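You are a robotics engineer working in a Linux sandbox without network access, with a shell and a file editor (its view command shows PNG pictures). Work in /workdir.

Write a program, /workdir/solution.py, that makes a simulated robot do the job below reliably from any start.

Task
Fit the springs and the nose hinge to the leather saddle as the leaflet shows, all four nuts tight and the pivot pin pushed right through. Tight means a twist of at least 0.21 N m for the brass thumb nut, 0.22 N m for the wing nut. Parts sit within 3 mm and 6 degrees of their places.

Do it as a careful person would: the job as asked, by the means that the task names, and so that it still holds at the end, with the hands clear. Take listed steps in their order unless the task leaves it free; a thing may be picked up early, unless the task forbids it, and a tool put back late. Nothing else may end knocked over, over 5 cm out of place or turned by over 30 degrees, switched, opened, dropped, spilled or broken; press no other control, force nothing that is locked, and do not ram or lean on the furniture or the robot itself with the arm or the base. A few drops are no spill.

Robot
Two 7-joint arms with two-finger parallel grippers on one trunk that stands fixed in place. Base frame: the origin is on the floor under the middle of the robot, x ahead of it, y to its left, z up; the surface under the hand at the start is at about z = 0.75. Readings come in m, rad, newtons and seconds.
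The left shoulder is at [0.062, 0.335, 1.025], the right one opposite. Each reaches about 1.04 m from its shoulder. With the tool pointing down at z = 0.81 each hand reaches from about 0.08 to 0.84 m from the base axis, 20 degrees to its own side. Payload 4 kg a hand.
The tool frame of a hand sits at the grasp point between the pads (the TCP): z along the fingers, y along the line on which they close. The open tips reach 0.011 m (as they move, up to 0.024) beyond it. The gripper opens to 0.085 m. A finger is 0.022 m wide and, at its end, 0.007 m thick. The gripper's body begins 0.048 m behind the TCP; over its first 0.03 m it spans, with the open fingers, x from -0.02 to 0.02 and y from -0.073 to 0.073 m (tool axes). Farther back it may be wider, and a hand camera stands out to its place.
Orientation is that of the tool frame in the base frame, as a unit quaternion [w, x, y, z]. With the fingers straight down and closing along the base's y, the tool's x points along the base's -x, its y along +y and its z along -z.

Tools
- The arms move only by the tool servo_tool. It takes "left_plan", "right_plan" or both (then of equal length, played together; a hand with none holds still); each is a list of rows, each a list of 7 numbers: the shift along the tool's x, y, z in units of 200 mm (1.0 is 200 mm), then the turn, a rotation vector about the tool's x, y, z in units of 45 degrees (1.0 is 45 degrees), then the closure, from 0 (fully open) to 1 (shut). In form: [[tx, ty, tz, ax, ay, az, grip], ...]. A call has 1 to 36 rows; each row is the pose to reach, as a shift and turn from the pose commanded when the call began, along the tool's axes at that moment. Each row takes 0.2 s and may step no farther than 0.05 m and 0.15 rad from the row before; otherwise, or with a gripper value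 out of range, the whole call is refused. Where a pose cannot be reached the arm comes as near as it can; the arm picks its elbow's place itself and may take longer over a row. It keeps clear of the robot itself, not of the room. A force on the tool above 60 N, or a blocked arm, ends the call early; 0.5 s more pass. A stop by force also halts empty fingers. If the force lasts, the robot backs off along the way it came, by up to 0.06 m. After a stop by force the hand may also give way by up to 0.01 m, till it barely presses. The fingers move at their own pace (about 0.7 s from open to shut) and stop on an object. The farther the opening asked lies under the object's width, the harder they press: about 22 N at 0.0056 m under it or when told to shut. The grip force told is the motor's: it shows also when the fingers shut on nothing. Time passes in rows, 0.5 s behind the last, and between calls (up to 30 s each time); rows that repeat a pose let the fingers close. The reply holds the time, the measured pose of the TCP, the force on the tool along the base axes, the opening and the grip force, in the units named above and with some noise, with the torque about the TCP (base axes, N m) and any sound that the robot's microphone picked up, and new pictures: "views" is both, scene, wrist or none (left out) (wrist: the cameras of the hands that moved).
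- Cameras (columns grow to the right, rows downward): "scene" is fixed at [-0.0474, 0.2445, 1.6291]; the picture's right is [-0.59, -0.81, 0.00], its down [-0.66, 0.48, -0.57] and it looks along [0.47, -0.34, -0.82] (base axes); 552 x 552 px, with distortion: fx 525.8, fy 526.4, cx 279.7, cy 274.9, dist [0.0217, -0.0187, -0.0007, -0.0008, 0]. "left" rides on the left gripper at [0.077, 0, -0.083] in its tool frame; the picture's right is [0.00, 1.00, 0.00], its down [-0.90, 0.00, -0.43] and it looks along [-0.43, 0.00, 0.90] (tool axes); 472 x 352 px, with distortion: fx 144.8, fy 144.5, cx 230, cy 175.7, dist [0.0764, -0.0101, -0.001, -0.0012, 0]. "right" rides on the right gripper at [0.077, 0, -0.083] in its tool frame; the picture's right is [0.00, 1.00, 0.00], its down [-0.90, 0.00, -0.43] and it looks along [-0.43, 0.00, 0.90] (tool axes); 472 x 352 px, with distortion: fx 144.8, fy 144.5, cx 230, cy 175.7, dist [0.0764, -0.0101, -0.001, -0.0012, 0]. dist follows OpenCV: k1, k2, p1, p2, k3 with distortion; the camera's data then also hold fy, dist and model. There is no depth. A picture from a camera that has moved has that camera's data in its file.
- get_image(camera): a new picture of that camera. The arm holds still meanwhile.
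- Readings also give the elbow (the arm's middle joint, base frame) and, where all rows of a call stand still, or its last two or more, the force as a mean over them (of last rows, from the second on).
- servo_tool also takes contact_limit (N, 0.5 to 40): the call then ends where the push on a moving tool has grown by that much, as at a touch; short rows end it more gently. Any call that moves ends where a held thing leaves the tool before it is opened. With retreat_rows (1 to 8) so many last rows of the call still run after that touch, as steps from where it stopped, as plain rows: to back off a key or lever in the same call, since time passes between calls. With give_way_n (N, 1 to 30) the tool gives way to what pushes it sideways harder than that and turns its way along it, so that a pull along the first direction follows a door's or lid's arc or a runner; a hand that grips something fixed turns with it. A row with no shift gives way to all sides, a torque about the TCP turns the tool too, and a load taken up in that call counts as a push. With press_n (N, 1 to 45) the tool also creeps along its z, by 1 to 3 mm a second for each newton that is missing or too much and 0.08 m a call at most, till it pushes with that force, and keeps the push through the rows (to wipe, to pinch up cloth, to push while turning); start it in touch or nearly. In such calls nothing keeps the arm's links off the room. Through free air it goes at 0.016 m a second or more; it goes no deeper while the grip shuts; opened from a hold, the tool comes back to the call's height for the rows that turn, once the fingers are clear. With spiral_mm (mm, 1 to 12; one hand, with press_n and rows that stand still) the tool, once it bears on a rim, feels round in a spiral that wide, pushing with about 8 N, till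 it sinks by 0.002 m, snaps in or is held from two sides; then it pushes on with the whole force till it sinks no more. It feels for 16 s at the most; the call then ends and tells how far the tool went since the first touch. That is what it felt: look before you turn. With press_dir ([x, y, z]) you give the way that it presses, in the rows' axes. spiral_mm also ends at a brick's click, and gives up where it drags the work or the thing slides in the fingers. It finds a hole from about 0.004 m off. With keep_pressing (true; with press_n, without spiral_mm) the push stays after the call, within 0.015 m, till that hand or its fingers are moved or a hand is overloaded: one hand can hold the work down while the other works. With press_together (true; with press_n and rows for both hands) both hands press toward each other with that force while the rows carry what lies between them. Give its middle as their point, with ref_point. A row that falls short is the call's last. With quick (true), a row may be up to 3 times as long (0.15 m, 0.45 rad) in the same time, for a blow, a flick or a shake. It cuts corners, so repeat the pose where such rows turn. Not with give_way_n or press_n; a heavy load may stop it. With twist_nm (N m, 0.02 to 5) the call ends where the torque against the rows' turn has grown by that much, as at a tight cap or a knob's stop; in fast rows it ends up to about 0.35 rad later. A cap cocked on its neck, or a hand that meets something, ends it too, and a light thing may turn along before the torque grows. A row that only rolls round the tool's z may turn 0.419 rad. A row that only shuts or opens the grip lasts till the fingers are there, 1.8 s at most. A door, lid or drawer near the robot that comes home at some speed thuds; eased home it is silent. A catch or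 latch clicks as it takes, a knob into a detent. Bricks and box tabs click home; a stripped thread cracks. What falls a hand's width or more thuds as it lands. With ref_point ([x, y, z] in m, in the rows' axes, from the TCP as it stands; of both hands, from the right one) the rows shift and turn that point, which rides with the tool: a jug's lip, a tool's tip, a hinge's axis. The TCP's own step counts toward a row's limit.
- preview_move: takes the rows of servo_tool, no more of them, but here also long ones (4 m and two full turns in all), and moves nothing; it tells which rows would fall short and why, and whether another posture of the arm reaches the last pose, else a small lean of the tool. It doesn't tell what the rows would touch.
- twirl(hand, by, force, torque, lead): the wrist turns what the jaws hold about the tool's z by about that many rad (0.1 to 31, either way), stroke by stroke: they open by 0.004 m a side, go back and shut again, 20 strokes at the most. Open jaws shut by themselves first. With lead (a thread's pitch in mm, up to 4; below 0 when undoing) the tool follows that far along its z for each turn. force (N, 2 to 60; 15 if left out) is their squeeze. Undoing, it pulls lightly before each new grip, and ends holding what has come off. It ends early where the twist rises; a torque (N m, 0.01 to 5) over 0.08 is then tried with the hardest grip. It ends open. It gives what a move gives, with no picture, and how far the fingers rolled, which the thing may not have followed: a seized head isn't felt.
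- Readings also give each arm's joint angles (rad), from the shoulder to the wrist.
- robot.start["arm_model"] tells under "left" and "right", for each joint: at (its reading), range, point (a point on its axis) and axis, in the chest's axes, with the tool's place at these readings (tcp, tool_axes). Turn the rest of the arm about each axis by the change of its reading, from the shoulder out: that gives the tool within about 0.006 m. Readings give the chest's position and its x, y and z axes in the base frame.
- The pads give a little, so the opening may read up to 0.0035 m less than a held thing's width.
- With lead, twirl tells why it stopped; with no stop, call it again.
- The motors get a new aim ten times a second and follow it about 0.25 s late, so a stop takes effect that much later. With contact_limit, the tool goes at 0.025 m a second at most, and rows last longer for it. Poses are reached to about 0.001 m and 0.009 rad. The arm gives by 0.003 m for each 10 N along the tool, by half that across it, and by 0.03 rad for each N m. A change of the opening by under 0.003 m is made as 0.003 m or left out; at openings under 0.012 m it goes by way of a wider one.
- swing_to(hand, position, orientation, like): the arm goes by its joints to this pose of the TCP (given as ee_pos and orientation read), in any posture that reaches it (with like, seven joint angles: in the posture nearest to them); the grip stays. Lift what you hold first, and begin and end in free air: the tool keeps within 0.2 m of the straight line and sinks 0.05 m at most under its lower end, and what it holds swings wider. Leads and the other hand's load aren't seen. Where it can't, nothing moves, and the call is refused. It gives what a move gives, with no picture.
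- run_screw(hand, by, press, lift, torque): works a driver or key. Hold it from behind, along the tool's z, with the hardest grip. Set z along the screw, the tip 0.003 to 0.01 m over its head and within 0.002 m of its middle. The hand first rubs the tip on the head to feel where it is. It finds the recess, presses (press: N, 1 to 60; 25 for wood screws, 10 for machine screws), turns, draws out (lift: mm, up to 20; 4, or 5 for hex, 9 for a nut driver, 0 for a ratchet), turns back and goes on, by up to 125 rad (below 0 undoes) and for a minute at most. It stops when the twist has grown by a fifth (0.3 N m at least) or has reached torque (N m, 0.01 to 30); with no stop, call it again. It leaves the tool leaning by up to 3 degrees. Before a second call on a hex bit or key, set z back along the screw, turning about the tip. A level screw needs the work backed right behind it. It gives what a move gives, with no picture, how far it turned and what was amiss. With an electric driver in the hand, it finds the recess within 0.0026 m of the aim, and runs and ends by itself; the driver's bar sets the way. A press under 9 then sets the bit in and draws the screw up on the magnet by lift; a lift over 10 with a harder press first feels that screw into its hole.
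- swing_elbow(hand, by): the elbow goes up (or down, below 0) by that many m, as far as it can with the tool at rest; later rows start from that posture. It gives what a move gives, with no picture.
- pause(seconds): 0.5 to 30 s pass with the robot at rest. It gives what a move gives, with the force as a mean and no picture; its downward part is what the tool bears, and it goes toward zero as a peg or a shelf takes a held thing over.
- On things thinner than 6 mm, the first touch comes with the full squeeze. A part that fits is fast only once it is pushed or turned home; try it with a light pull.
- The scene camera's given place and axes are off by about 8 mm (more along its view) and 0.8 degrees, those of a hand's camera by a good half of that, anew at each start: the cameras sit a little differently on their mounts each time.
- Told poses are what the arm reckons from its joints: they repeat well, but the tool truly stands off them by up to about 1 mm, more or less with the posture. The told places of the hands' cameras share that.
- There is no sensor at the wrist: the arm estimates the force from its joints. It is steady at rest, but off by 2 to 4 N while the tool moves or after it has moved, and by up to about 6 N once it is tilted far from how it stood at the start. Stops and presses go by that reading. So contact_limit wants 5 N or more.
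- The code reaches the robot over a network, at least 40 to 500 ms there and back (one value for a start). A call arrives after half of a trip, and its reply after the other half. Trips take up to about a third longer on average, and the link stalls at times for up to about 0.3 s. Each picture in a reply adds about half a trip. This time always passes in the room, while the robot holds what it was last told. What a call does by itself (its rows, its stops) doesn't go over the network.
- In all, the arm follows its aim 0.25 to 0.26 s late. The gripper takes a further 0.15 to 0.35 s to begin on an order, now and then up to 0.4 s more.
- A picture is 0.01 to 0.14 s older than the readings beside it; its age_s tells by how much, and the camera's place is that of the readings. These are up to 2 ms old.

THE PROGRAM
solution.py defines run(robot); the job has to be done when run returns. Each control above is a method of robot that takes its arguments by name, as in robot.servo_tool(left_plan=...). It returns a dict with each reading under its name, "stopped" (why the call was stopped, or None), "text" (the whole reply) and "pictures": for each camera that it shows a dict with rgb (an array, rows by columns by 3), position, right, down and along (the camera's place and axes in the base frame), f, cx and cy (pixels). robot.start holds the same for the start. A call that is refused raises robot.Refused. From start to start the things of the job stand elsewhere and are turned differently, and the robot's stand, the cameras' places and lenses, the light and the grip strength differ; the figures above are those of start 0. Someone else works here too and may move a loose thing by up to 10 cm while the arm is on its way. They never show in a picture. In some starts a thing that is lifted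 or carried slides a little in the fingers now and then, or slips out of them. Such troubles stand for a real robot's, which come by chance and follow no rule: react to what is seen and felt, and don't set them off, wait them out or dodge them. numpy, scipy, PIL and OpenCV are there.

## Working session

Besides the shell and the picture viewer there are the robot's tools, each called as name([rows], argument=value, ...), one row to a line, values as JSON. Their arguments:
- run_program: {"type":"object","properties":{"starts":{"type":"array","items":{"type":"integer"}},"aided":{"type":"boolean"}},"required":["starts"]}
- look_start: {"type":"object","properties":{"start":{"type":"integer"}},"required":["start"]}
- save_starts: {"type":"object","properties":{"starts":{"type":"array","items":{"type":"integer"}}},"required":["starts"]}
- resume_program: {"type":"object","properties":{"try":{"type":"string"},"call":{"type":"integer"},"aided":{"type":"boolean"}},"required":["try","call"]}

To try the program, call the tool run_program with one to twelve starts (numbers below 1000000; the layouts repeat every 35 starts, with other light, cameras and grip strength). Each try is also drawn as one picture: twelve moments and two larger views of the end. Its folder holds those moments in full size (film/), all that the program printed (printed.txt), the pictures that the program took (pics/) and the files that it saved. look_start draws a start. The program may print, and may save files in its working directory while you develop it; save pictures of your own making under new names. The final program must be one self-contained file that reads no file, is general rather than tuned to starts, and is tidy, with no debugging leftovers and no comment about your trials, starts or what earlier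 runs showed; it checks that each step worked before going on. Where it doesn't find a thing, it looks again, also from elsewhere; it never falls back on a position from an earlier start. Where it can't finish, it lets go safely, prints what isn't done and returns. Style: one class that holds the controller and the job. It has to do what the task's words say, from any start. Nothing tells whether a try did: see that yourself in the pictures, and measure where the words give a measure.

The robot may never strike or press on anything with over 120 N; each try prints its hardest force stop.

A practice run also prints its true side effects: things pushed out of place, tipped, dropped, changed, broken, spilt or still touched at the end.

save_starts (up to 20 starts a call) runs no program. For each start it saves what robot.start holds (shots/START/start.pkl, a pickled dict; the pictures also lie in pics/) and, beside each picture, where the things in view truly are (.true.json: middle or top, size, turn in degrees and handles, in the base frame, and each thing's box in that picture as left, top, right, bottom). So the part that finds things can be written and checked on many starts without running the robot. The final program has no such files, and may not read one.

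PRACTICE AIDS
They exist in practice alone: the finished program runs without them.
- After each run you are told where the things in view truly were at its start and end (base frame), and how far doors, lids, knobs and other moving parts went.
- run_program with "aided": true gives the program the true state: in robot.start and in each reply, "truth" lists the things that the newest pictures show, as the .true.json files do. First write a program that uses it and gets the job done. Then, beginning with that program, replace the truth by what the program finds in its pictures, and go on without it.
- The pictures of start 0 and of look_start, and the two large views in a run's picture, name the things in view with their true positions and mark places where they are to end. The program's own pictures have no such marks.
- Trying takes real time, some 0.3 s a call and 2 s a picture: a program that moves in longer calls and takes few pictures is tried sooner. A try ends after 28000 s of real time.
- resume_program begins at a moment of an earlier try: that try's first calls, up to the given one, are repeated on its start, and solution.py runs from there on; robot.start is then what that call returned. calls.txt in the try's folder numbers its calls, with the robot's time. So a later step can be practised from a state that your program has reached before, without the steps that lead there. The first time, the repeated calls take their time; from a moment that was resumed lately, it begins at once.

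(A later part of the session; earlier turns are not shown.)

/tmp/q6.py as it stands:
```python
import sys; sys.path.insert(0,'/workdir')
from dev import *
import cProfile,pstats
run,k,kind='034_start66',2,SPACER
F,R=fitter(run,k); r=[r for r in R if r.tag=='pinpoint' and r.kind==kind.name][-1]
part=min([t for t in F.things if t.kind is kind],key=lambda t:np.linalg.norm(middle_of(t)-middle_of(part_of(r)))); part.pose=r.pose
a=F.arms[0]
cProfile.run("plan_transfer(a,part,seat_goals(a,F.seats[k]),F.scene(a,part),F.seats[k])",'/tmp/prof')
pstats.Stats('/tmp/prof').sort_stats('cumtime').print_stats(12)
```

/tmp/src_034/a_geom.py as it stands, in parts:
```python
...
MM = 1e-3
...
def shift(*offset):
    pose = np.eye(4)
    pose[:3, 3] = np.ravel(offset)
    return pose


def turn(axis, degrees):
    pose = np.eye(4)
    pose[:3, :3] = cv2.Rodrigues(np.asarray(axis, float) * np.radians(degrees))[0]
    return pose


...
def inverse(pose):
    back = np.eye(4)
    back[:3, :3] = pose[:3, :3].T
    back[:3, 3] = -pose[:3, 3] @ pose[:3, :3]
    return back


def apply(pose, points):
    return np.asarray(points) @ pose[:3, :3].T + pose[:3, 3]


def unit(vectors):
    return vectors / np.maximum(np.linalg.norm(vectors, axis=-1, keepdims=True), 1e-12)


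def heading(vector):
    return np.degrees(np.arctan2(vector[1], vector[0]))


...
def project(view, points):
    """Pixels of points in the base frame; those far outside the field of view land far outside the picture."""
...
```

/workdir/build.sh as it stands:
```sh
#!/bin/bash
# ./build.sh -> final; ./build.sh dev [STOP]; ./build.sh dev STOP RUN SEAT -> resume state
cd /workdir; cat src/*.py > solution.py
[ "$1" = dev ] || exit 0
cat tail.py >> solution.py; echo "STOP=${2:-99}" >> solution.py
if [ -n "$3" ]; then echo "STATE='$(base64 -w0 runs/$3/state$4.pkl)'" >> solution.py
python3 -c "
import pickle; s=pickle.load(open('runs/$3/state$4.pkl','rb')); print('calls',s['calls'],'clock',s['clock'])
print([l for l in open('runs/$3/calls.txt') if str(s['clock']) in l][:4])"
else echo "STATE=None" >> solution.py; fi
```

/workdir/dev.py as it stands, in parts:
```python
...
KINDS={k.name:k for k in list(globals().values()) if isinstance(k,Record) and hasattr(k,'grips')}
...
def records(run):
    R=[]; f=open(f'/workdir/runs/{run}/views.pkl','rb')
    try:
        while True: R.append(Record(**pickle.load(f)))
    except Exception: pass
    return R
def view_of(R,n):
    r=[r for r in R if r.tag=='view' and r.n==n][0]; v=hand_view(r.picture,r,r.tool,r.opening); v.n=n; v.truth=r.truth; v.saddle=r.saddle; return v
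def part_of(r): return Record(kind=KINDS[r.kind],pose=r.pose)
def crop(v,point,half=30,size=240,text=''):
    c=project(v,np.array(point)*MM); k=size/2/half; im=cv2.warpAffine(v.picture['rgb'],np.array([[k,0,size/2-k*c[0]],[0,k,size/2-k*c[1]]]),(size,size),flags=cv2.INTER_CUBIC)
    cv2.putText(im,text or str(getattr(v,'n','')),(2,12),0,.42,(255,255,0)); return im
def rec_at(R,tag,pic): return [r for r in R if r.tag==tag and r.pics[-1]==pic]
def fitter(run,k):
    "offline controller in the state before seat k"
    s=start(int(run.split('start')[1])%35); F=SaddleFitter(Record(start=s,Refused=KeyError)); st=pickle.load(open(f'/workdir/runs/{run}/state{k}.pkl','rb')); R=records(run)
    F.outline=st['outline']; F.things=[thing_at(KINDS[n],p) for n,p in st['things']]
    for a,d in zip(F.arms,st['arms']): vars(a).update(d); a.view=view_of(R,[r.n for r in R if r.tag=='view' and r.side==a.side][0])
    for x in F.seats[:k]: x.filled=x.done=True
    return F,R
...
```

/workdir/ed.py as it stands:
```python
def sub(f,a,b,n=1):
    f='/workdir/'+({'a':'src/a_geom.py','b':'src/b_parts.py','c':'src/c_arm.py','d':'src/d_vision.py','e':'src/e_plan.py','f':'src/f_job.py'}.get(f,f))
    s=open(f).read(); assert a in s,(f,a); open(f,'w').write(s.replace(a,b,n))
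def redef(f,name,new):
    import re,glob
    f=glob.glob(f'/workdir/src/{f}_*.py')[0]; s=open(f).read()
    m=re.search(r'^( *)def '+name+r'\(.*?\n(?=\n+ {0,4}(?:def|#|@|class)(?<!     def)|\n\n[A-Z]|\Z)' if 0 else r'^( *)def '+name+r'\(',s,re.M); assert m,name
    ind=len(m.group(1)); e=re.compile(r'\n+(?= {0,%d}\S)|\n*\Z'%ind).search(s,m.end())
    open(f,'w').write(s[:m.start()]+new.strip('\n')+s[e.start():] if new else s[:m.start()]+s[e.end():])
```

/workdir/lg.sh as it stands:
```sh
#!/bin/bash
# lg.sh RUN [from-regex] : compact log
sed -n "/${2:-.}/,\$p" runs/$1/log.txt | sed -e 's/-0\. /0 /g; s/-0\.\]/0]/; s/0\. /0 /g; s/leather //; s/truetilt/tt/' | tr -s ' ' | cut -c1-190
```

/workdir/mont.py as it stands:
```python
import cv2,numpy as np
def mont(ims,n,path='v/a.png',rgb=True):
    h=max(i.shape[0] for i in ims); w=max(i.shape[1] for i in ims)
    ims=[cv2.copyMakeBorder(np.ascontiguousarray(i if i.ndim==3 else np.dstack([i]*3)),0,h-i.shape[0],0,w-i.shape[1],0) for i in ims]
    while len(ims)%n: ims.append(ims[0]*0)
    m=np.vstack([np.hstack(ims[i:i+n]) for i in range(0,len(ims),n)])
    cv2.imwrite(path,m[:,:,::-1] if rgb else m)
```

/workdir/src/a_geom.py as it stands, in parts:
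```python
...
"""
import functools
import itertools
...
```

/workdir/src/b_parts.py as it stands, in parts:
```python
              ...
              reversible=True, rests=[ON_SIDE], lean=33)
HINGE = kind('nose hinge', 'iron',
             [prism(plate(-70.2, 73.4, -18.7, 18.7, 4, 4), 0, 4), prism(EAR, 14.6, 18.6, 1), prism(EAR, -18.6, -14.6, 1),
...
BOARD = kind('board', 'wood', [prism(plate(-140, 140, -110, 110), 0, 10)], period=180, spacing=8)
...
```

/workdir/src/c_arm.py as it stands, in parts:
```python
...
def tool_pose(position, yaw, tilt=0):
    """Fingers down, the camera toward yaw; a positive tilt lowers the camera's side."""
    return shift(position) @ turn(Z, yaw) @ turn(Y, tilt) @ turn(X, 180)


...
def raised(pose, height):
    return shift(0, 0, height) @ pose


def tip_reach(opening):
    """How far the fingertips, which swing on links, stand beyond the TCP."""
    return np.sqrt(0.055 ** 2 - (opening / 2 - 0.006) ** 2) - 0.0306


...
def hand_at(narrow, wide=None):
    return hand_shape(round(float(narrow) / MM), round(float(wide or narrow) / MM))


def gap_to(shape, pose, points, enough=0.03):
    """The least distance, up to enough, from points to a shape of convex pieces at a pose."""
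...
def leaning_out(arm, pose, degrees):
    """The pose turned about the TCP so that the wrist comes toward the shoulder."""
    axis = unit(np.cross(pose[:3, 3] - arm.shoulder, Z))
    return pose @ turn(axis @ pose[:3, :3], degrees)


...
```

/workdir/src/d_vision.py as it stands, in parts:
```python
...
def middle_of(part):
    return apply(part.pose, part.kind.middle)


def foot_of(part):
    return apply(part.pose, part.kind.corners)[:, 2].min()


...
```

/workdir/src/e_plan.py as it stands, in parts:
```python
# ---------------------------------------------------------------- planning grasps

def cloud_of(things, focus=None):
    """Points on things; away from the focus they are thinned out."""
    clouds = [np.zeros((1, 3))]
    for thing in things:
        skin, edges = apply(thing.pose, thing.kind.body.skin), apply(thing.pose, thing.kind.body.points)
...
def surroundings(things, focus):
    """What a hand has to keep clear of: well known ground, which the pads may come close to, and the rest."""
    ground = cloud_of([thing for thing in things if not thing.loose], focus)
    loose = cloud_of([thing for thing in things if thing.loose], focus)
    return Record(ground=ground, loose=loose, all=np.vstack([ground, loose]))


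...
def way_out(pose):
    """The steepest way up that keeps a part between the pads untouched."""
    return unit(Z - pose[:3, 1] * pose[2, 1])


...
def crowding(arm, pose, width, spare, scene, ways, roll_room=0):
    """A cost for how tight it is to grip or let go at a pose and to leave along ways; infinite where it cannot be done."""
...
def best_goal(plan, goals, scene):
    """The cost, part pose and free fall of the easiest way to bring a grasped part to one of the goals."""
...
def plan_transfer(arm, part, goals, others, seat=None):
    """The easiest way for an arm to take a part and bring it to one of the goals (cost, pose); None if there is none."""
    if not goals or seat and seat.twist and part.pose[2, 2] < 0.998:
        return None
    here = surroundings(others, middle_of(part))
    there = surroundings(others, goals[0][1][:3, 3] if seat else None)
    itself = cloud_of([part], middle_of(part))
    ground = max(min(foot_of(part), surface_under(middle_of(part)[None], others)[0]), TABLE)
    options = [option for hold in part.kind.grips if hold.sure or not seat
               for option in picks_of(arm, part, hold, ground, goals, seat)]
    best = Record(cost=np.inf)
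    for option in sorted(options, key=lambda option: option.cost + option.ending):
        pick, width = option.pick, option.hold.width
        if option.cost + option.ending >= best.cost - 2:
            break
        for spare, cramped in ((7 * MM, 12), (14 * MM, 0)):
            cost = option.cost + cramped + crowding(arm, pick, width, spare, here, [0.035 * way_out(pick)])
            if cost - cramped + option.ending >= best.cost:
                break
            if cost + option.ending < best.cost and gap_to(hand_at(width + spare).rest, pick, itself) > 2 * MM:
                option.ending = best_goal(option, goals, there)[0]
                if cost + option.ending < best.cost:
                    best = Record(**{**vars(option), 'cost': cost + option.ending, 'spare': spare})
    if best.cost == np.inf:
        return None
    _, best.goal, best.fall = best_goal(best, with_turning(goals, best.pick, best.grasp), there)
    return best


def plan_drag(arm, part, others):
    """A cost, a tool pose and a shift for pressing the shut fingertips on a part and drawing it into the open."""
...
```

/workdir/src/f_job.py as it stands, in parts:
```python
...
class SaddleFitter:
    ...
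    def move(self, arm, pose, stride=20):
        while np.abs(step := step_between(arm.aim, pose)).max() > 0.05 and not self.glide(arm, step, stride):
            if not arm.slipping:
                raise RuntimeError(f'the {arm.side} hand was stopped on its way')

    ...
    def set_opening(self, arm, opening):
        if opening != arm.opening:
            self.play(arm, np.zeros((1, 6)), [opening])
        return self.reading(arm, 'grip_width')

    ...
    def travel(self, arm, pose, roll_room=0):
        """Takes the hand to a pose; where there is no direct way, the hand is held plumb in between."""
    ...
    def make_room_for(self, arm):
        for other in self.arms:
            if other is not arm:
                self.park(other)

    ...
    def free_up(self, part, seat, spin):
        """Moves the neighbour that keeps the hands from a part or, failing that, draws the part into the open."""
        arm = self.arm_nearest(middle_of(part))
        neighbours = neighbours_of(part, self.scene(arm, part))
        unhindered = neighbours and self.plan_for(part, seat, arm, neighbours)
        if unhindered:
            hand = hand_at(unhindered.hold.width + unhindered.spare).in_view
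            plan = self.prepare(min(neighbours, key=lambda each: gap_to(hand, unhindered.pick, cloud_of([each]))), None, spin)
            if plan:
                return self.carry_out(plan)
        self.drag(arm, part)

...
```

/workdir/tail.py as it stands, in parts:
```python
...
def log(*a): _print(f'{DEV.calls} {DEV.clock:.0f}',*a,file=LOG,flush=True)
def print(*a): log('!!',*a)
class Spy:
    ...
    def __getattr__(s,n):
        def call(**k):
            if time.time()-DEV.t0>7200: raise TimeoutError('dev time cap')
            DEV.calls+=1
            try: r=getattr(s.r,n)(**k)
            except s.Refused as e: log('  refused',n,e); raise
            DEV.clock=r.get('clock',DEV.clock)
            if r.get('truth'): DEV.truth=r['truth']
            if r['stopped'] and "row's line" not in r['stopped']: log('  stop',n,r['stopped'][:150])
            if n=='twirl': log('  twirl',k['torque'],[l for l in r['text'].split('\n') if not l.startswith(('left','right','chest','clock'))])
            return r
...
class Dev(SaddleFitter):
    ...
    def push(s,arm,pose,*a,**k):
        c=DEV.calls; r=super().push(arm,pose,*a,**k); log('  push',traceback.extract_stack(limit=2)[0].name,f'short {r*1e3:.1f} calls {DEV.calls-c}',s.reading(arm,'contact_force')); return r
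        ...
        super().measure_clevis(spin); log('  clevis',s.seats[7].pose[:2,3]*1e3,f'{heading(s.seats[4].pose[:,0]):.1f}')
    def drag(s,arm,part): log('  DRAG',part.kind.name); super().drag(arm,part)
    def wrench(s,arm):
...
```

```bash
cd /workdir; ./lg.sh 036_start54 | cut -c1-125; python - <<'EOF'
from ed import *
sub('e','''    best = Record(cost=np.inf)
    for option in sorted(options, key=lambda option: option.cost + option.ending):
        pick, width = option.pick, option.hold.width
        if option.cost + option.ending >= best.cost - 2:
            break
''','''    best, dead_ends = Record(cost=np.inf), collections.Counter()
    for option in sorted(options, key=lambda option: option.cost + option.ending):
        pick, width = option.pick, option.hold.width
        slant = width, *option.grasp[0 if part.kind.period else 2:3, :3].round(2).ravel()
        if option.cost + option.ending >= best.cost - 2 or dead_ends[slant] > 15:
            continue
''')
sub('e','''                option.ending = best_goal(option, goals, there)[0]
''','''                option.ending = best_goal(option, goals, there)[0]
                dead_ends[slant] += option.ending == np.inf
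''')
sub('a','import functools','import collections\nimport functools')
from dev import *
R=records('036_start54'); print([(r.n,[(t['yaw'],t['tilt']) for t in r.truth if t['name']=='nose hinge']) for r in R if r.tag=='view'][-8:])
EOF
sed -i 's/^cProfile.run.*/cProfile.run("F.plan_for(part,F.seats[k],a)","\/tmp\/prof")/' /tmp/q6.py; python /tmp/q6.py | tail -15 | cut -c1-150
```

```text
2 0 survey 19 [array([ 654.8, -119.7]), array([ 654.2, -120.7])] real 293
2 0 SEAT 4 nose hinge on the nose studs real 293
13 513 pinpoint nose hinge 0.54 [ 515.6 -442.4 780.4] tilt 19 roll 19 err[-0.4 -1.4 0.4] tt 20 pic 5
13 513 plan nose hinge right seat tilt 19/0 cost 19 spare 14 fall 0 w38
18 529 push take short -0.1 calls 1 [-0.8 -0.7 1. ]
20 534 held 38.0 31.9
24 541 inhand [-0.7 0.7 -0.1 1.4] pic 7
24 541 saddle [-0.1 0.1 0 ]
27 550 push insert short 2.5 calls 2 [ 0.6 0.4 -1.5]
33 556 fit is_seated 0.61 [-0.8 -0.3 0.4 0.2 -1.5 0.1] pic 8
33 556 SEAT 5 wing nut on the front nose stud real 363
44 574 pinpoint wing nut 0.59 [ 479.1 -332.7 768.1] tilt 92 roll -18 err[83.1 1.3 10.1] tt 90 pic 11
44 574 plan wing nut right down [ 495.2 -350.3 763.8] 27 tilt 2/63 cost 43 spare 14 fall 0 w38
49 594 push take short -0.1 calls 1 [-0.1 -1.9 0.6]
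51 599 push take short 2.8 calls 2 [-1.3 -0.9 1.4]
54 604 held 37.5 31.5
61 619 stop servo_tool stopped in row 25 (right hand): the held thing left the tool; the commanded pose is now the measured o
63 623 push put_down short 5.0 calls 3 [0 0 0.]
75 645 pinpoint wing nut 0.45 [ 494.6 -373.2 770.5] tilt 0 roll 0 pic 16
75 645 plan wing nut right seat tilt 0/0 cost -6 spare 14 fall 0 w16
80 660 push take short -0.4 calls 1 [ 0.3 -0.7 -0.4]
82 664 held 16.8 31.7
84 665 refused swing_to it found no way there; nothing moved
88 682 inhand [-0.4 1.1 0 2.5] pic 18
88 682 saddle [ 0.4 0.3 -0.1]
91 688 push start_nut short 8.2 calls 2 [ 1. -0.2 0.6]
95 694 push start_nut short 8.1 calls 2 [0.1 0.9 0.2]
99 700 push start_nut short 8.1 calls 2 [ 0 0.5 -1.3]
103 707 push start_nut short 8.0 calls 2 [ 0.5 -0.9 -1.5]
107 713 push start_nut short 5.3 calls 2 [ 1.7 -0.7 0.2]
154 854 stop servo_tool stopped in row 26 (right hand): the torque grew by the amount asked; the commanded pose is now the me
162 866 wrench True 8 0.65
164 869 !! Giving up: dev stop.
165 870 !! Not done: wing nut on the rear nose stud, pivot block in the clevis, pivot pin through the clevis, spring on the r
165 870 END real 759
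[(11, [(-90.0, 3)]), (12, [(-90.0, 3)]), (13, [(-90.0, 3)]), (14, [(-90.0, 3)]), (15, [(-90.0, 3)]), (16, [(-90.0, 3)]), (17, [(-90.0, 3)]), (18, [(-90.0, 3)])]
   ncalls  tottime  percall  cumtime  percall filename:lineno(function)
        1    0.000    0.000  176.159  176.159 {built-in method builtins.exec}
        1    0.000    0.000  176.159  176.159 <string>:1(<module>)
        1    0.000    0.000  176.159  176.159 /workdir/src/f_job.py:320(plan_for)
       10    0.081    0.008  176.078   17.608 /workdir/src/e_plan.py:146(plan_transfer)
        2    0.001    0.001  172.681   86.341 /workdir/src/e_plan.py:199(reaches_seat)
    64358    1.363    0.000  169.439    0.003 /workdir/src/e_plan.py:37(crowding)
      904    0.965    0.001  165.314    0.183 /workdir/src/e_plan.py:83(best_goal)
   425173   44.804    0.000  133.275    0.000 /workdir/src/c_arm.py:62(gap_to)
  7252748   55.448    0.000   55.448    0.000 {method 'reduce' of 'numpy.ufunc' objects}
  2152985    0.890    0.000   47.754    0.000 {method 'all' of 'numpy.ndarray' objects}
    23181    0.049    0.000   30.502    0.001 {built-in method builtins.any}
```

```bash
cd /workdir; python - <<'EOF'
from ed import *
s=open('src/e_plan.py').read(); a=s.index("    best, dead_ends = Record"); b=s.index("    if best.cost == np.inf:")
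s=s[:a]+'''    best, endings = Record(cost=np.inf), collections.defaultdict(dict)
    for option in sorted(options, key=lambda option: option.cost + option.ending):
        pick, width = option.pick, option.hold.width
        held = inverse(option.grasp)[:3, 0 if part.kind.period else 2:].round(4)
        alike, place = endings[width, *held[:, :-1].ravel()], tuple(held[:, -1])
        ending = alike.get(place, min(alike.values()) if len(alike) > 12 else option.ending)
        if option.cost + ending >= best.cost - 2:
            continue
        for spare, cramped in ((7 * MM, 12), (14 * MM, 0)):
            cost = option.cost + cramped + crowding(arm, pick, width, spare, here, [0.035 * way_out(pick)])
            if cost - cramped + ending >= best.cost:
                break
            if cost + ending < best.cost and gap_to(hand_at(width + spare).rest, pick, itself) > 2 * MM:
                if place not in alike:
                    alike[place] = best_goal(option, goals, there)[0]
                if cost + alike[place] < best.cost:
                    best = Record(**{**vars(option), 'cost': cost + alike[place], 'spare': spare})
'''+s[b:]
open('src/e_plan.py','w').write(s)
EOF
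python /tmp/q5.py | head -12; ./build.sh dev 9 034_start22 6
```

```text
034_start54 nose hinge right seat w38 tilt 20/0 side -20 c20 sp14 0.9s
034_start22 wing nut None 2.3s
  drag 0.0 [ 544.86 -380.27  790.61] [-24.15   6.47   0.  ]
034_start66 spacer None 10.2s
  drag inf [785.68 313.38 785.07] [24.15 -6.47  0.  ]
034_start58 pivot block right seat w8 tilt 0/0 side -0 c-13 sp14 0.7s
034_start41 cross bar right seat w8 tilt 7/30 side -0 c24 sp14 0.5s
034_start41 spring left seat w38 tilt 30/30 side 0 c-2 sp14 1.2s
034_start41 pivot pin right seat w17 tilt 10/18 side -0 c9 sp14 2.4s
034_start41 thumb nut left down0 w28 tilt 0/0 side 0 c-13 sp14 0.7s
034_start39 spring left seat w38 tilt 50/40 side 0 c20 sp14 0.7s
034_start39 leather washer left seat w28 tilt 0/0 side 0 c-17 sp14 1.0s
calls 398 clock 879.9
['394 879.9 s servo_tool\n']
```

```bash
cd /workdir; sed -i 's/len(alike) > 12/len(alike) > 40/' src/e_plan.py; python /tmp/q5.py | head -12 | grep -E "pin|spacer"; ./build.sh dev 9 034_start22 6
```

```text
034_start66 spacer None 18.6s
034_start41 pivot pin right seat w17 tilt 0/15 side 0 c3 sp14 2.2s
calls 398 clock 879.9
['394 879.9 s servo_tool\n']
```

resume_program(try="034_start22", call=394, aided=true)

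```text
start 22: the program ran to its end; ended at 1513 s after 305 calls; force stops 0; side effects: none; picture: runs/037_start22/film.png
truly, at the start (base frame, m): coil spring middle [0.739, 0.044, 0.794], turned 120.0 degrees; spring cup middle [0.642, 0.0, 0.762], turned -95.0 degrees; thick leather washer middle [0.572, 0.11, 0.77], turned -87.0 degrees; coil spring middle [0.87, 0.118, 0.784], turned 12.0 degrees; spring cup middle [0.662, 0.283, 0.757], turned -3.0 degrees; thick leather washer middle [0.575, 0.045, 0.77], turned -87.0 degrees; spring cross bar middle [0.661, -0.656, 0.771], turned -44.0 degrees; thick leather washer middle [0.507, 0.107, 0.77], turned -87.0 degrees; hinge spacer middle [0.445, -0.068, 0.755], turned -134.0 degrees; thick leather washer middle [0.51, 0.042, 0.77], turned -87.0 degrees; hinge spacer middle [0.807, 0.121, 0.755], turned 47.0 degrees; nose hinge middle [0.635, -0.49, 0.782], turned -106.0 degrees; pivot block middle [0.464, -0.437, 0.777], turned -58.0 degrees; pivot pin middle [0.779, -0.475, 0.78], turned -106.0 degrees; brass thumb nut middle [0.703, 0.194, 0.767], turned -87.0 degrees; brass thumb nut middle [0.635, 0.19, 0.767], turned -87.0 degrees
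truly, at the end (base frame, m): coil spring middle [0.739, 0.044, 0.794], turned 120.0 degrees; spring cup middle [0.642, 0.0, 0.762], turned -95.0 degrees; thick leather washer middle [0.572, 0.11, 0.77], turned -87.0 degrees; coil spring middle [0.87, 0.118, 0.784], turned 12.0 degrees; spring cup middle [0.662, 0.283, 0.757], turned -3.0 degrees; thick leather washer middle [0.627, -0.17, 0.799], turned -73.0 degrees; spring cross bar middle [0.662, -0.656, 0.771], turned -44.0 degrees; thick leather washer middle [0.507, 0.107, 0.77], turned -87.0 degrees; thick leather washer middle [0.571, -0.17, 0.799], turned -109.0 degrees; hinge spacer middle [0.572, -0.17, 0.807], turned 40.0 degrees; nose hinge middle [0.572, -0.171, 0.827], turned -91.0 degrees; pivot block middle [0.464, -0.437, 0.777], turned -58.0 degrees; pivot pin middle [0.778, -0.475, 0.78], turned -106.0 degrees; brass thumb nut middle [0.703, 0.194, 0.767], turned -87.0 degrees; brass thumb nut middle [0.635, 0.19, 0.767], turned -87.0 degrees; wing nut middle [0.55, -0.383, 0.759], turned -140.0 degrees
```

```bash
cd /workdir; ./lg.sh 037_start22 | cut -c1-125 | head -90; ./build.sh dev 99 034_start39 16
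```

```text
2 0 survey 18 [array([ 705.9, -170.1]), array([ 704.5, -170.4])] real 649
2 0 SEAT 6 wing nut on the rear nose stud real 649
15 902 pinpoint wing nut 0.52 [ 545.2 -380.5 758.6] tilt 87 roll 20 pic 5
15 902 DRAG wing nut
20 920 push drag short 9.0 calls 3 [-0.2 0.1 0.3]
22 924 push drag short -0.0 calls 1 [-1.3 0.1 3.7]
34 938 pinpoint wing nut 0.54 [ 546.2 -380.2 758. ] tilt 89 roll 20 pic 8
34 938 DRAG wing nut
39 955 push drag short 9.9 calls 3 [-0.1 1.5 0.8]
41 959 push drag short -1.0 calls 1 [-0.7 -1.4 5.8]
53 975 pinpoint wing nut 0.50 [ 547.5 -380.4 758.3] tilt 87 roll 22 pic 11
53 975 DRAG wing nut
58 993 push drag short 9.2 calls 3 [0 1.1 0.8]
60 997 push drag short -0.3 calls 1 [-0.3 0.9 6.5]
71 1012 pinpoint wing nut 0.57 [ 548.2 -380.9 758.2] tilt 87 roll 21 pic 14
71 1012 DRAG wing nut
76 1031 push drag short 9.7 calls 3 [-0.5 0.5 -0.6]
78 1035 push drag short 0.7 calls 1 [0.3 1.3 3.5]
90 1050 pinpoint wing nut 0.53 [ 549. -381.8 758.9] tilt 85 roll 22 pic 17
90 1050 DRAG wing nut
95 1068 push drag short 8.5 calls 3 [-0.1 0.9 -0.1]
97 1072 push drag short -0.1 calls 1 [-0.6 0.3 -1. ]
109 1089 pinpoint wing nut 0.49 [ 549.8 -382.1 759. ] tilt 83 roll 23 pic 20
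109 1089 DRAG wing nut
114 1107 push drag short 8.4 calls 3 [0.9 1. 0.8]
116 1111 push drag short 0.3 calls 1 [1.5 1.3 5.5]
128 1130 pinpoint wing nut 0.46 [ 549.6 -382.4 758.7] tilt 86 roll 22 pic 23
128 1130 DRAG wing nut
133 1148 push drag short 9.4 calls 3 [ 1.1 0.6 -0.3]
135 1152 push drag short 0.8 calls 1 [1.1 0.8 5.6]
146 1170 pinpoint wing nut 0.55 [ 549.2 -382.7 758.6] tilt 85 roll 22 pic 26
146 1170 DRAG wing nut
151 1189 push drag short 9.1 calls 3 [-0.9 0.7 2.2]
153 1193 push drag short -0.4 calls 1 [1.7 0.5 3.1]
165 1210 pinpoint wing nut 0.49 [ 548.7 -382.8 758.9] tilt 84 roll 22 pic 29
165 1210 DRAG wing nut
170 1228 push drag short 8.6 calls 3 [0.2 0.1 0.3]
172 1232 push drag short -0.2 calls 1 [ 0.2 0.4 -1.5]
184 1249 pinpoint wing nut 0.49 [ 549.3 -383.1 759.1] tilt 84 roll 22 pic 32
184 1249 DRAG wing nut
189 1267 push drag short 8.4 calls 3 [0.5 0.2 0.8]
191 1271 push drag short 0.7 calls 1 [-0.5 -0.1 -0.6]
203 1290 pinpoint wing nut 0.49 [ 550 -383. 758.4] tilt 85 roll 22 pic 35
203 1290 DRAG wing nut
208 1307 push drag short 9.2 calls 3 [-1.7 0.1 -0.3]
210 1312 push drag short -0.3 calls 1 [-0.4 0.6 0.9]
221 1328 pinpoint wing nut 0.54 [ 549.6 -382.9 758.6] tilt 86 roll 23 pic 38
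221 1328 DRAG wing nut
226 1348 push drag short 8.9 calls 3 [0 0.5 1.2]
228 1352 push drag short 0.3 calls 1 [ 0.7 -0.2 -0.1]
240 1369 pinpoint wing nut 0.51 [ 549.9 -382.9 758.7] tilt 83 roll 22 pic 41
240 1369 DRAG wing nut
245 1387 push drag short 9.1 calls 3 [-0.7 0 -0.1]
247 1391 push drag short -0.3 calls 1 [0.1 0.3 2.7]
259 1408 pinpoint wing nut 0.49 [ 550.3 -383. 758.8] tilt 83 roll 22 pic 44
259 1408 DRAG wing nut
264 1425 push drag short 8.8 calls 3 [-1. -0.5 1.5]
266 1430 push drag short -0.5 calls 1 [ 0.5 0.6 -0.5]
278 1448 pinpoint wing nut 0.49 [ 550.3 -382.6 758.7] tilt 85 roll 22 pic 47
278 1448 DRAG wing nut
283 1466 push drag short 8.8 calls 3 [0.7 0.4 0.2]
285 1470 push drag short -0.7 calls 1 [-0.7 -0.4 3.4]
296 1486 pinpoint wing nut 0.55 [ 550.2 -382.1 758.3] tilt 86 roll 22 pic 50
296 1486 DRAG wing nut
301 1505 push drag short 9.3 calls 3 [ 0 -0.6 0.7]
303 1509 push drag short -0.4 calls 1 [-0.9 -2.5 4.9]
304 1512 !! Giving up: the wing nut on the rear nose stud could not be fitted.
305 1513 !! Not done: wing nut on the rear nose stud, pivot block in the clevis, pivot pin through the clevis, spring on the 
305 1513 END real 1119
calls 687 clock 1681.2
['686 1681.2 s servo_tool\n']
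```

```bash
cd /workdir; python - <<'EOF'
from dev import *
R=records('037_start22'); ims=[]
for n in (5,8,17,50):
    v=view_of(R,n); r=rec_at(R,'pinpoint',n)[0]; p=part_of(r); m=middle_of(p)
    others=[Record(kind=KINDS[k],pose=T,loose=l) for k,T,l in r.others]; F,_=fitter('034_start22',6)
    c,pose,way=plan_drag(F.arms[1],p,others); print(p.pose[:3,2],p.pose[:3,1],way*1e3,pose[:3,0],[ (o.pose[:2,3]*1e3,heading(o.pose[:,0])) for o in others if o.kind is BOARD][0])
    im=crop(v,m*1e3,45,320); q=(project(v,np.array([m,m+way]))-project(v,m))*320/90+160
    cv2.arrowedLine(im,tuple(q[0].astype(int)),tuple(q[1].astype(int)),(255,0,0),1); ims.append(im)
mont(ims,4)
EOF
```

```text
[ 0.75 -0.66  0.05] [0.61 0.71 0.35] [-24.15   6.47   0.  ] [1. 0. 0.] (array([ 670.53, -490.77]), np.float64(164.25834732478313))
[ 0.76 -0.65  0.01] [0.61 0.71 0.34] [-24.15   6.47   0.  ] [1. 0. 0.] (array([ 670.47, -490.8 ]), np.float64(164.2534063432558))
[ 0.59 -0.81  0.09] [0.73 0.57 0.38] [-24.15   6.47   0.  ] [1. 0. 0.] (array([ 670.55, -490.7 ]), np.float64(164.23649604797282))
[ 0.68 -0.73  0.07] [0.66 0.65 0.38] [-24.15   6.47   0.  ] [1. 0. 0.] (array([ 670.18, -490.9 ]), np.float64(164.14708727215535))
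```

View /workdir/v/a.png

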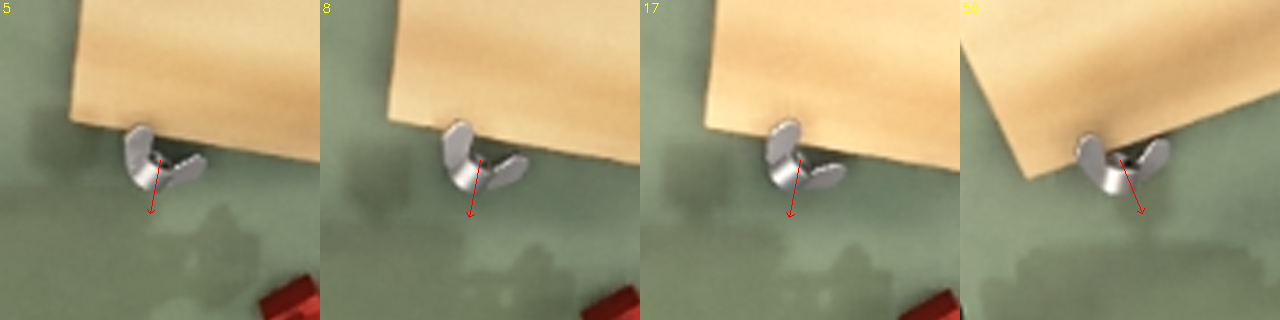

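```bash
cd /workdir; python - <<'EOF'
from ed import *
redef('e','plan_drag','''def plan_shove(arm, part, others):
    """A cost, a tool pose and a shift with which the shut fingertips push a part into the open."""
    skin, scene, middle = cloud_of([part])[1:], surroundings(others, middle_of(part)), middle_of(part)
    standing = cKDTree(scene.all[scene.all[:, 2] > foot_of(part) + 3 * MM, :2])
    options = [(np.inf, None, None)]
    for bearing in range(0, 360, 15):
        way = apply(turn(Z, bearing), X)
        gaps = [standing.query((skin + length * way)[:, :2])[0] for length in np.linspace(0, SHOVE, 4)]
        if min(gap.min() for gap in gaps) < min(gaps[0].min(), 5 * MM) - MM:
            continue
        behind = ((middle - skin) @ way).max() + 13 * MM
        sweep = (behind + SHOVE - 8 * MM) * way
        for height, lean, yaw in itertools.product(np.arange(foot_of(part), skin[:, 2].max() - 2 * MM, 2 * MM)[1:10],
                                                   (0, 10, 20), (bearing + 90, bearing - 90)):
            tips = tool_pose(np.r_[middle[:2], height] - behind * way, yaw)
            pose = leaning_out(arm, tips, lean) @ shift(-tip_reach(0) * Z)
            tight = crowding(arm, pose, 0, 0, scene, [0.035 * Z, sweep, 0.7 * sweep])
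            options.append((tight + lean + (height - gaps[-1].mean()) / MM, pose, sweep))
    return min(options, key=first)
''')
sub('e','planning grasps\n\n','planning grasps\n\nSHOVE = 0.02\n\n\n')
redef('f','drag','''    def shove(self, arm, part):
        cost, pose, sweep = plan_shove(arm, part, self.scene(arm, part))
        if cost == np.inf:
            raise RuntimeError(f'there is no way to take the {part.kind.name}')
        self.make_room_for(arm)
        self.travel(arm, raised(pose, 0.05))
        self.set_opening(arm, 0)
        if self.push(arm, pose, 2) > 0.5 * MM:
            self.move(arm, raised(arm.aim, MM))
        self.push(arm, shift(sweep) @ arm.aim)
        self.move(arm, shift(0.03 * Z - 0.2 * sweep) @ arm.aim, 5)
        part.pose = shift(SHOVE * unit(sweep)) @ part.pose
''')
sub('f','self.drag(arm, part)','self.shove(arm, part)')
sub('f','draws the part into the open','pushes the part into the open')
sub('tail.py',"def drag(s,arm,part): log('  DRAG',part.kind.name); super().drag(arm,part)","def shove(s,arm,part): log('  !! SHOVE',part.kind.name); super().shove(arm,part)")
EOF
sed -i 's/plan_drag/plan_shove/; s/print(.  drag.,c,pose\[:3,3\]\*1e3,way\*1e3)/print(c,pose,way)/' /tmp/q5.py; python /tmp/q5.py | sed -n 2,7p; ./build.sh dev 9 034_start22 6
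```

```text
034_start22 wing nut None 2.2s
726.5449924284037 [[-0.26 -0.97 -0.    0.57]
 [-0.97  0.26  0.   -0.39]
 [ 0.    0.   -1.    0.78]
 [ 0.    0.    0.    1.  ]] [-0.04  0.01  0.  ]
034_start66 spacer None 17.5s
calls 398 clock 879.9
['394 879.9 s servo_tool\n']
```

resume_program(try="034_start22", call=394, aided=true)

```text
start 22: the program ran to its end; ended at 1617 s after 371 calls; force stops 0; side effects: none; picture: runs/038_start22/film.png
truly, at the start (base frame, m): coil spring middle [0.739, 0.044, 0.794], turned 120.0 degrees; spring cup middle [0.642, 0.0, 0.762], turned -95.0 degrees; thick leather washer middle [0.572, 0.11, 0.77], turned -87.0 degrees; coil spring middle [0.87, 0.118, 0.784], turned 12.0 degrees; spring cup middle [0.662, 0.283, 0.757], turned -3.0 degrees; thick leather washer middle [0.575, 0.045, 0.77], turned -87.0 degrees; spring cross bar middle [0.661, -0.656, 0.771], turned -44.0 degrees; thick leather washer middle [0.507, 0.107, 0.77], turned -87.0 degrees; hinge spacer middle [0.445, -0.068, 0.755], turned -134.0 degrees; thick leather washer middle [0.51, 0.042, 0.77], turned -87.0 degrees; hinge spacer middle [0.807, 0.121, 0.755], turned 47.0 degrees; nose hinge middle [0.635, -0.49, 0.782], turned -106.0 degrees; pivot block middle [0.464, -0.437, 0.777], turned -58.0 degrees; pivot pin middle [0.779, -0.475, 0.78], turned -106.0 degrees; brass thumb nut middle [0.703, 0.194, 0.767], turned -87.0 degrees; brass thumb nut middle [0.635, 0.19, 0.767], turned -87.0 degrees
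truly, at the end (base frame, m): coil spring middle [0.739, 0.044, 0.794], turned 120.0 degrees; spring cup middle [0.642, 0.0, 0.762], turned -95.0 degrees; thick leather washer middle [0.572, 0.11, 0.77], turned -87.0 degrees; coil spring middle [0.87, 0.118, 0.784], turned 12.0 degrees; spring cup middle [0.662, 0.283, 0.757], turned -3.0 degrees; thick leather washer middle [0.626, -0.17, 0.799], turned -73.0 degrees; spring cross bar middle [0.661, -0.656, 0.771], turned -43.0 degrees; thick leather washer middle [0.507, 0.107, 0.77], turned -87.0 degrees; thick leather washer middle [0.57, -0.171, 0.799], turned -109.0 degrees; nose hinge middle [0.571, -0.171, 0.827], turned -91.0 degrees; pivot block middle [0.516, -0.17, 0.844], turned -91.0 degrees; pivot pin middle [0.516, -0.175, 0.828], turned -91.0 degrees; brass thumb nut middle [0.703, 0.194, 0.767], turned -87.0 degrees; brass thumb nut middle [0.635, 0.19, 0.767], turned -87.0 degrees; wing nut middle [0.57, -0.17, 0.828], turned 22.0 degrees; wing nut middle [0.626, -0.17, 0.828], turned 161.0 degrees
```

```bash
cd /workdir; ./lg.sh 038_start22 | cut -c1-115 | head -64; ./build.sh dev 99 034_start39 16
```

```text
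2 0 survey 18 [array([ 705.9, -170.1]), array([ 704.5, -170.4])] real 1
2 0 SEAT 6 wing nut on the rear nose stud real 1
15 902 pinpoint wing nut 0.51 [ 545.2 -380.5 758.3] tilt 87 roll 20 pic 5
15 902 !! SHOVE wing nut
18 922 push shove short 0.0 calls 1 [-1.7 1.6 0.8]
20 931 push shove short 0.1 calls 2 [ 1.2 1.1 -0.6]
32 950 pinpoint wing nut 0.64 [ 528. -371.8 758. ] tilt 91 roll 19 pic 8
32 950 plan wing nut right down [ 497.1 -351.2 753.8] 27 tilt 1/63 cost 55 spare 14 fall 0 w38
37 960 push take short 0.3 calls 1 [ 0.1 -1.6 1.3]
39 966 push take short 2.0 calls 2 [-0.7 -0.9 5.7]
42 970 held 37.5 26.6
52 994 push put_down short 4.8 calls 3 [-0.5 0 1.3]
67 1020 pinpoint wing nut 0.47 [ 486.4 -332.9 760.5] tilt 0 roll 0 err[ 0.4 0.1 -0.5] tt 0 pic 13
67 1020 plan wing nut right seat tilt 0/0 cost -6 spare 14 fall 0 w16
72 1035 push take short 0.0 calls 1 [ 0.2 3. -0.7]
74 1038 held 16.8 27.1
77 1040 refused swing_to it found no way there; nothing moved
78 1040 refused swing_to it found no way there; nothing moved
80 1044 refused swing_to it found no way there; nothing moved
82 1047 refused swing_to it found no way there; nothing moved
85 1059 refused swing_to it found no way there; nothing moved
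86 1059 refused swing_to it found no way there; nothing moved
88 1064 refused swing_to it found no way there; nothing moved
91 1070 refused swing_to it found no way there; nothing moved
92 1070 refused swing_to it found no way there; nothing moved
93 1070 refused swing_to it found no way there; nothing moved
93 1070 !! wing nut on the rear nose stud: the right arm finds no free way.
94 1070 refused swing_to it found no way there; nothing moved
95 1070 refused swing_to it found no way there; nothing moved
99 1078 inhand [ 0.4 0.5 -0.3 2. ] pic 15
102 1087 push put_down short 8.2 calls 2 [0.6 2. 0.8]
114 1108 pinpoint wing nut 0.53 [ 676.2 -411.5 770.5] tilt 0 roll -0 err[ 0.2 -0.5 -0.5] tt 0 pic 18
114 1108 plan wing nut right seat tilt 0/0 cost -6 spare 14 fall 0 w16
119 1127 push take short 0.2 calls 1 [-0.6 1.9 -0.5]
121 1130 held 16.8 26.5
124 1134 stop swing_to stopped (right hand): the held thing left the tool; the commanded pose is now the measured o
125 1136 !! wing nut on the rear nose stud: the wing nut slipped out of the fingers.
144 1169 pinpoint wing nut 0.51 [ 671.9 -333.3 758.5] tilt 122 roll -2 err[-0.1 0.7 1.5] tt 122 pic 25
144 1169 plan wing nut right down [ 707.1 -436.4 768.1] 78 tilt 2/42 cost 47 spare 14 fall 0 w38
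151 1184 push take short -0.3 calls 1 [-0.2 -1.1 0.2]
153 1188 held 38.9 25.9
162 1207 push put_down short 9.7 calls 4 [ 0.2 1.8 -2. ]
174 1226 pinpoint wing nut 0.50 [ 706.6 -421.4 767.3] tilt 123 roll -0 err[-0.4 0.6 0.3] tt 122 pic 30
174 1226 plan wing nut right down [ 617.1 -396.2 763.8] 27 tilt 23/73 cost 98 spare 14 fall 0 w38
181 1242 push take short -0.2 calls 1 [-0.5 0.6 0 ]
183 1246 held 38.9 26.8
191 1252 refused swing_to it found no way there; nothing moved
198 1275 push put_down short 8.3 calls 2 [-0.3 -1.9 2.1]
217 1302 pinpoint wing nut 0.51 [ 613.6 -395.8 770.5] tilt 0 roll 0 err[-0.4 0.2 -0.5] tt 0 pic 35
217 1302 plan wing nut right seat tilt 0/0 cost -6 spare 14 fall 0 w16
222 1320 push take short -0.8 calls 1 [-0.3 0 -0.1]
224 1323 held 16.8 27.7
229 1342 inhand [-0.2 -0.3 0.1 0.5] pic 37
229 1342 saddle [-0.5 0.9 0 ]
232 1347 push start_nut short 6.7 calls 2 [ 0 -0.4 0 ]
236 1353 push start_nut short 6.8 calls 2 [ 1. -1.4 0.4]
240 1358 push start_nut short 6.9 calls 2 [-0.3 -1. 0.1]
244 1364 push start_nut short 6.7 calls 2 [-0.5 -1.3 -1.3]
248 1370 push start_nut short 4.2 calls 2 [ 0.5 -1.8 -0.6]
295 1486 stop servo_tool stopped in row 26 (right hand): the torque grew by the amount asked; the commanded pose is
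303 1496 wrench True 8 0.59
305 1499 SEAT 7 pivot block in the clevis real 566
315 1512 saddle [ 0.1 -0.9 0 ]
315 1512 clevis [-188.3 0.1] -0.6
calls 687 clock 1681.2
['686 1681.2 s servo_tool\n']
```

resume_program(try="034_start39", call=686, aided=true)

```text
start 39: the program ran to its end; ended at 2241 s after 223 calls; force stops 0; side effects: none; picture: runs/039_start39/film.png
truly, at the start (base frame, m): coil spring middle [0.74, 0.218, 0.769], turned 22.0 degrees; spring cup middle [0.408, 0.431, 0.767], turned 155.0 degrees; thick leather washer middle [0.51, 0.331, 0.77], turned -88.0 degrees; coil spring middle [0.795, 0.304, 0.784], turned 108.0 degrees; spring cup middle [0.568, 0.535, 0.757], turned -144.0 degrees; thick leather washer middle [0.513, 0.266, 0.77], turned -88.0 degrees; spring cross bar middle [0.634, -0.448, 0.771], turned -144.0 degrees; thick leather washer middle [0.446, 0.329, 0.77], turned -88.0 degrees; hinge spacer middle [0.592, 0.343, 0.765], turned 164.0 degrees; thick leather washer middle [0.448, 0.264, 0.77], turned -88.0 degrees; hinge spacer middle [0.543, 0.188, 0.755], turned -88.0 degrees; nose hinge middle [0.531, -0.314, 0.782], turned -79.0 degrees; pivot block middle [0.56, -0.192, 0.787], turned 42.0 degrees; pivot pin middle [0.653, -0.235, 0.78], turned -79.0 degrees; brass thumb nut middle [0.663, 0.423, 0.767], turned -38.0 degrees; brass thumb nut middle [0.575, 0.41, 0.767], turned -88.0 degrees
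truly, at the end (base frame, m): coil spring middle [0.655, -0.046, 0.833], turned -31.0 degrees; spring cup middle [0.655, -0.046, 0.868], turned -150.0 degrees; thick leather washer middle [0.655, -0.046, 0.878], turned -104.0 degrees; coil spring middle [0.656, 0.105, 0.833], turned 96.0 degrees; spring cup middle [0.655, 0.105, 0.868], turned 168.0 degrees; thick leather washer middle [0.577, 0.029, 0.799], turned -162.0 degrees; spring cross bar middle [0.655, 0.03, 0.897], turned 90.0 degrees; thick leather washer middle [0.521, 0.029, 0.799], turned -102.0 degrees; nose hinge middle [0.522, 0.03, 0.827], turned -91.0 degrees; pivot block middle [0.467, 0.031, 0.844], turned 89.0 degrees; pivot pin middle [0.467, 0.025, 0.828], turned -91.0 degrees; brass thumb nut middle [0.655, 0.105, 0.894], turned 173.0 degrees; brass thumb nut middle [0.655, -0.045, 0.894], turned -35.0 degrees; wing nut middle [0.521, 0.03, 0.828], turned 45.0 degrees; wing nut middle [0.577, 0.03, 0.828], turned -49.0 degrees; peg board middle [0.545, 0.337, 0.76], turned -88.0 degrees
```

```bash
cd /workdir; cut -c1-330 runs/039_start39/log.txt | head -50
```

```text
2 0 survey 10 [array([654.5,  29.2]), array([655.9,  28.1])] real 1344
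2 0 SEAT 16 thumb nut on the right long stud real 1344
13 1702   pinpoint thumb nut 0.56 [574.8 410.  767.5] tilt 0 roll 0 err[-0.2 -0.   0.5] truetilt 0 pic 5
13 1702   plan thumb nut left down [537.8 163.7 750. ] 0 tilt 0/0 cost -13 spare 14 fall 0 w28
18 1716   push take short -0.4 calls 1 [-1.2 -1.   1. ]
20 1720   held 28.1 37.4
24 1725   inhand [-1.6  1.1  1.9  0.2] pic 7
27 1734   push put_down short 6.1 calls 2 [-0.5 -0.7  2.2]
41 1760   pinpoint thumb nut 0.54 [540.6 161.  757.5] tilt 0 roll 0 err[ 1.6 -2.   0.5] truetilt 0 pic 10
41 1760   plan thumb nut right seat tilt 0/0 cost -15 spare 14 fall 0 w28
48 1775   push take short -0.6 calls 1 [-2.6 -1.   2.1]
50 1779   held 27.5 36.9
52 1781   refused swing_to it found no way there; nothing moved
53 1781   refused swing_to it found no way there; nothing moved
55 1786   refused swing_to it found no way there; nothing moved
58 1790   refused swing_to it found no way there; nothing moved
59 1790   refused swing_to it found no way there; nothing moved
64 1802   inhand [-1.1  1.3  1.   3.3] pic 12
64 1802   saddle [-0.5  0.   0. ]
67 1808   push start_nut short 7.0 calls 2 [-2.4 -1.7  2.4]
71 1816   push start_nut short 2.8 calls 2 [-1.5 -1.5  1.1]
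106 1932   stop servo_tool stopped in row 10 (right hand): the torque grew by the amount asked; the commanded pose is now the measured one
111 1941   stop servo_tool stopped in row 3 (right hand): the torque grew by the amount asked; the commanded pose is now the measured one
116 1948   stop servo_tool stopped in row 4 (right hand): the torque grew by the amount asked; the commanded pose is now the measured one
121 1956   stop servo_tool stopped in row 4 (right hand): the torque grew by the amount asked; the commanded pose is now the measured one
124 1969   twirl 0.3045 ['fingers rolled: 3.002', 'strokes: 2']
126 1984   stop twirl the twist at the wrist rose to the torque asked for
126 1984   twirl 0.252 ['fingers rolled: 0.035', 'strokes: 2', 'stopped: the twist at the wrist rose to the torque asked for']
127 1986 SEAT 17 thumb nut on the left long stud real 2010
138 2011   pinpoint thumb nut 0.56 [661.9 423.  767.5] tilt 0 roll 0 err[-0.1 -0.   0.5] truetilt 0 pic 15
138 2011   plan thumb nut left seat tilt 0/0 cost -15 spare 14 fall 0 w28
143 2022   push take short -0.8 calls 1 [-0.9 -0.8  0.9]
145 2025   held 27.3 37.4
147 2028   refused swing_to it found no way there; nothing moved
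148 2028   refused swing_to it found no way there; nothing moved
150 2032   refused swing_to it found no way there; nothing moved
153 2036   refused swing_to it found no way there; nothing moved
154 2036   refused swing_to it found no way there; nothing moved
159 2047   inhand [-0.5  0.4  1.4  3.2] pic 17
159 2047   saddle [ 0.3  0.6 -0. ]
162 2053   push start_nut short 6.8 calls 2 [ 0.2 -0.2  0.9]
166 2060   push start_nut short 3.2 calls 2 [-0.8 -2.4  2.7]
181 2112   stop servo_tool stopped in row 11 (left hand): the torque grew by the amount asked; the commanded pose is now the measured one
207 2191   stop servo_tool stopped in row 14 (left hand): the torque grew by the amount asked; the commanded pose is now the measured one
212 2199   stop servo_tool stopped in row 4 (left hand): the torque grew by the amount asked; the commanded pose is now the measured one
217 2205   stop servo_tool stopped in row 3 (left hand): the torque grew by the amount asked; the commanded pose is now the measured one
220 2221   stop twirl the twist at the wrist rose to the torque asked for
220 2221   twirl 0.3045 ['fingers rolled: 0.035', 'strokes: 2', 'stopped: the twist at the wrist rose to the torque asked for']
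223 2240 !! All parts are fitted and all four nuts are tight.
223 2240 END real 2509
```

```bash
cd /workdir; python - <<'EOF'
from ed import *
sub('tail.py',"log('  refused',n,e); raise","log('  refused',n,*((np.degrees(DEV.last[k['hand']+'_joint angles']).round(),np.degrees(k['like']).round()) if 'like' in k else [e])); raise")
sub('tail.py',"            if r.get('truth'):","            if 'left_ee_pos' in r: DEV.last=r\n            if r.get('truth'):")
EOF
./build.sh dev 7 034_start22 6; sed -i 's/^            DEV.calls+=1$/            DEV.calls+=1; assert DEV.calls<96/' solution.py
```

```text
calls 398 clock 879.9
['394 879.9 s servo_tool\n']
```

resume_program(try="034_start22", call=394, aided=true)

```text
start 22: the program ran to its end; ended at 1069 s after 95 calls; force stops 0; side effects: seat wing0 is still touched; picture: runs/040_start22/film.png
truly, at the start (base frame, m): coil spring middle [0.739, 0.044, 0.794], turned 120.0 degrees; spring cup middle [0.642, 0.0, 0.762], turned -95.0 degrees; thick leather washer middle [0.572, 0.11, 0.77], turned -87.0 degrees; coil spring middle [0.87, 0.118, 0.784], turned 12.0 degrees; spring cup middle [0.662, 0.283, 0.757], turned -3.0 degrees; thick leather washer middle [0.575, 0.045, 0.77], turned -87.0 degrees; spring cross bar middle [0.661, -0.656, 0.771], turned -44.0 degrees; thick leather washer middle [0.507, 0.107, 0.77], turned -87.0 degrees; hinge spacer middle [0.445, -0.068, 0.755], turned -134.0 degrees; thick leather washer middle [0.51, 0.042, 0.77], turned -87.0 degrees; hinge spacer middle [0.807, 0.121, 0.755], turned 47.0 degrees; nose hinge middle [0.635, -0.49, 0.782], turned -106.0 degrees; pivot block middle [0.464, -0.437, 0.777], turned -58.0 degrees; pivot pin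 middle [0.779, -0.475, 0.78], turned -106.0 degrees; brass thumb nut middle [0.703, 0.194, 0.767], turned -87.0 degrees; brass thumb nut middle [0.635, 0.19, 0.767], turned -87.0 degrees
truly, at the end (base frame, m): coil spring middle [0.739, 0.044, 0.794], turned 120.0 degrees; spring cup middle [0.642, 0.0, 0.762], turned -95.0 degrees; thick leather washer middle [0.572, 0.11, 0.77], turned -87.0 degrees; coil spring middle [0.87, 0.118, 0.784], turned 12.0 degrees; spring cup middle [0.662, 0.283, 0.757], turned -3.0 degrees; thick leather washer middle [0.627, -0.17, 0.799], turned -73.0 degrees; spring cross bar middle [0.661, -0.656, 0.771], turned -44.0 degrees; thick leather washer middle [0.507, 0.107, 0.77], turned -87.0 degrees; thick leather washer middle [0.571, -0.171, 0.799], turned -109.0 degrees; nose hinge middle [0.572, -0.171, 0.827], turned -91.0 degrees; pivot block middle [0.464, -0.437, 0.777], turned -58.0 degrees; pivot pin middle [0.778, -0.475, 0.78], turned -106.0 degrees; brass thumb nut middle [0.703, 0.194, 0.767], turned -87.0 degrees; brass thumb nut middle [0.635, 0.19, 0.767], turned -87.0 degrees; wing nut middle [0.572, -0.17, 0.841], turned -136.0 degrees; wing nut middle [0.627, -0.17, 0.828], turned 161.0 degrees
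```

```bash
cd /workdir; grep refused runs/040_start22/log.txt; sed -n 468,485p runs/040_start22/calls.txt
```

```text
76 1038   refused swing_to [-16.  26. -21. 101.  11.  54. 109.] [ -18.   62.  -85.   79. -118.  -90.  165.]
78 1044   refused swing_to [-15.  45. -50.  89. -50. -17. 133.] [ -18.   62.  -85.   79. -118.  -90.  165.]
468 1036.4 s servo_tool
469 1038.1 s servo_tool
470 1043.8 s swing_to
471 1047.7 s swing_to
472 1050.4 s swing_to
473 1051.9 s servo_tool
474 1052.0 s get_image
475 1053.3 s servo_tool
476 1055.2 s servo_tool
477 1056.8 s servo_tool
478 1057.6 s servo_tool
479 1058.4 s servo_tool
480 1060.5 s servo_tool
481 1062.1 s servo_tool
482 1062.9 s servo_tool
483 1063.8 s servo_tool
484 1066.0 s servo_tool
485 1067.6 s servo_tool
```

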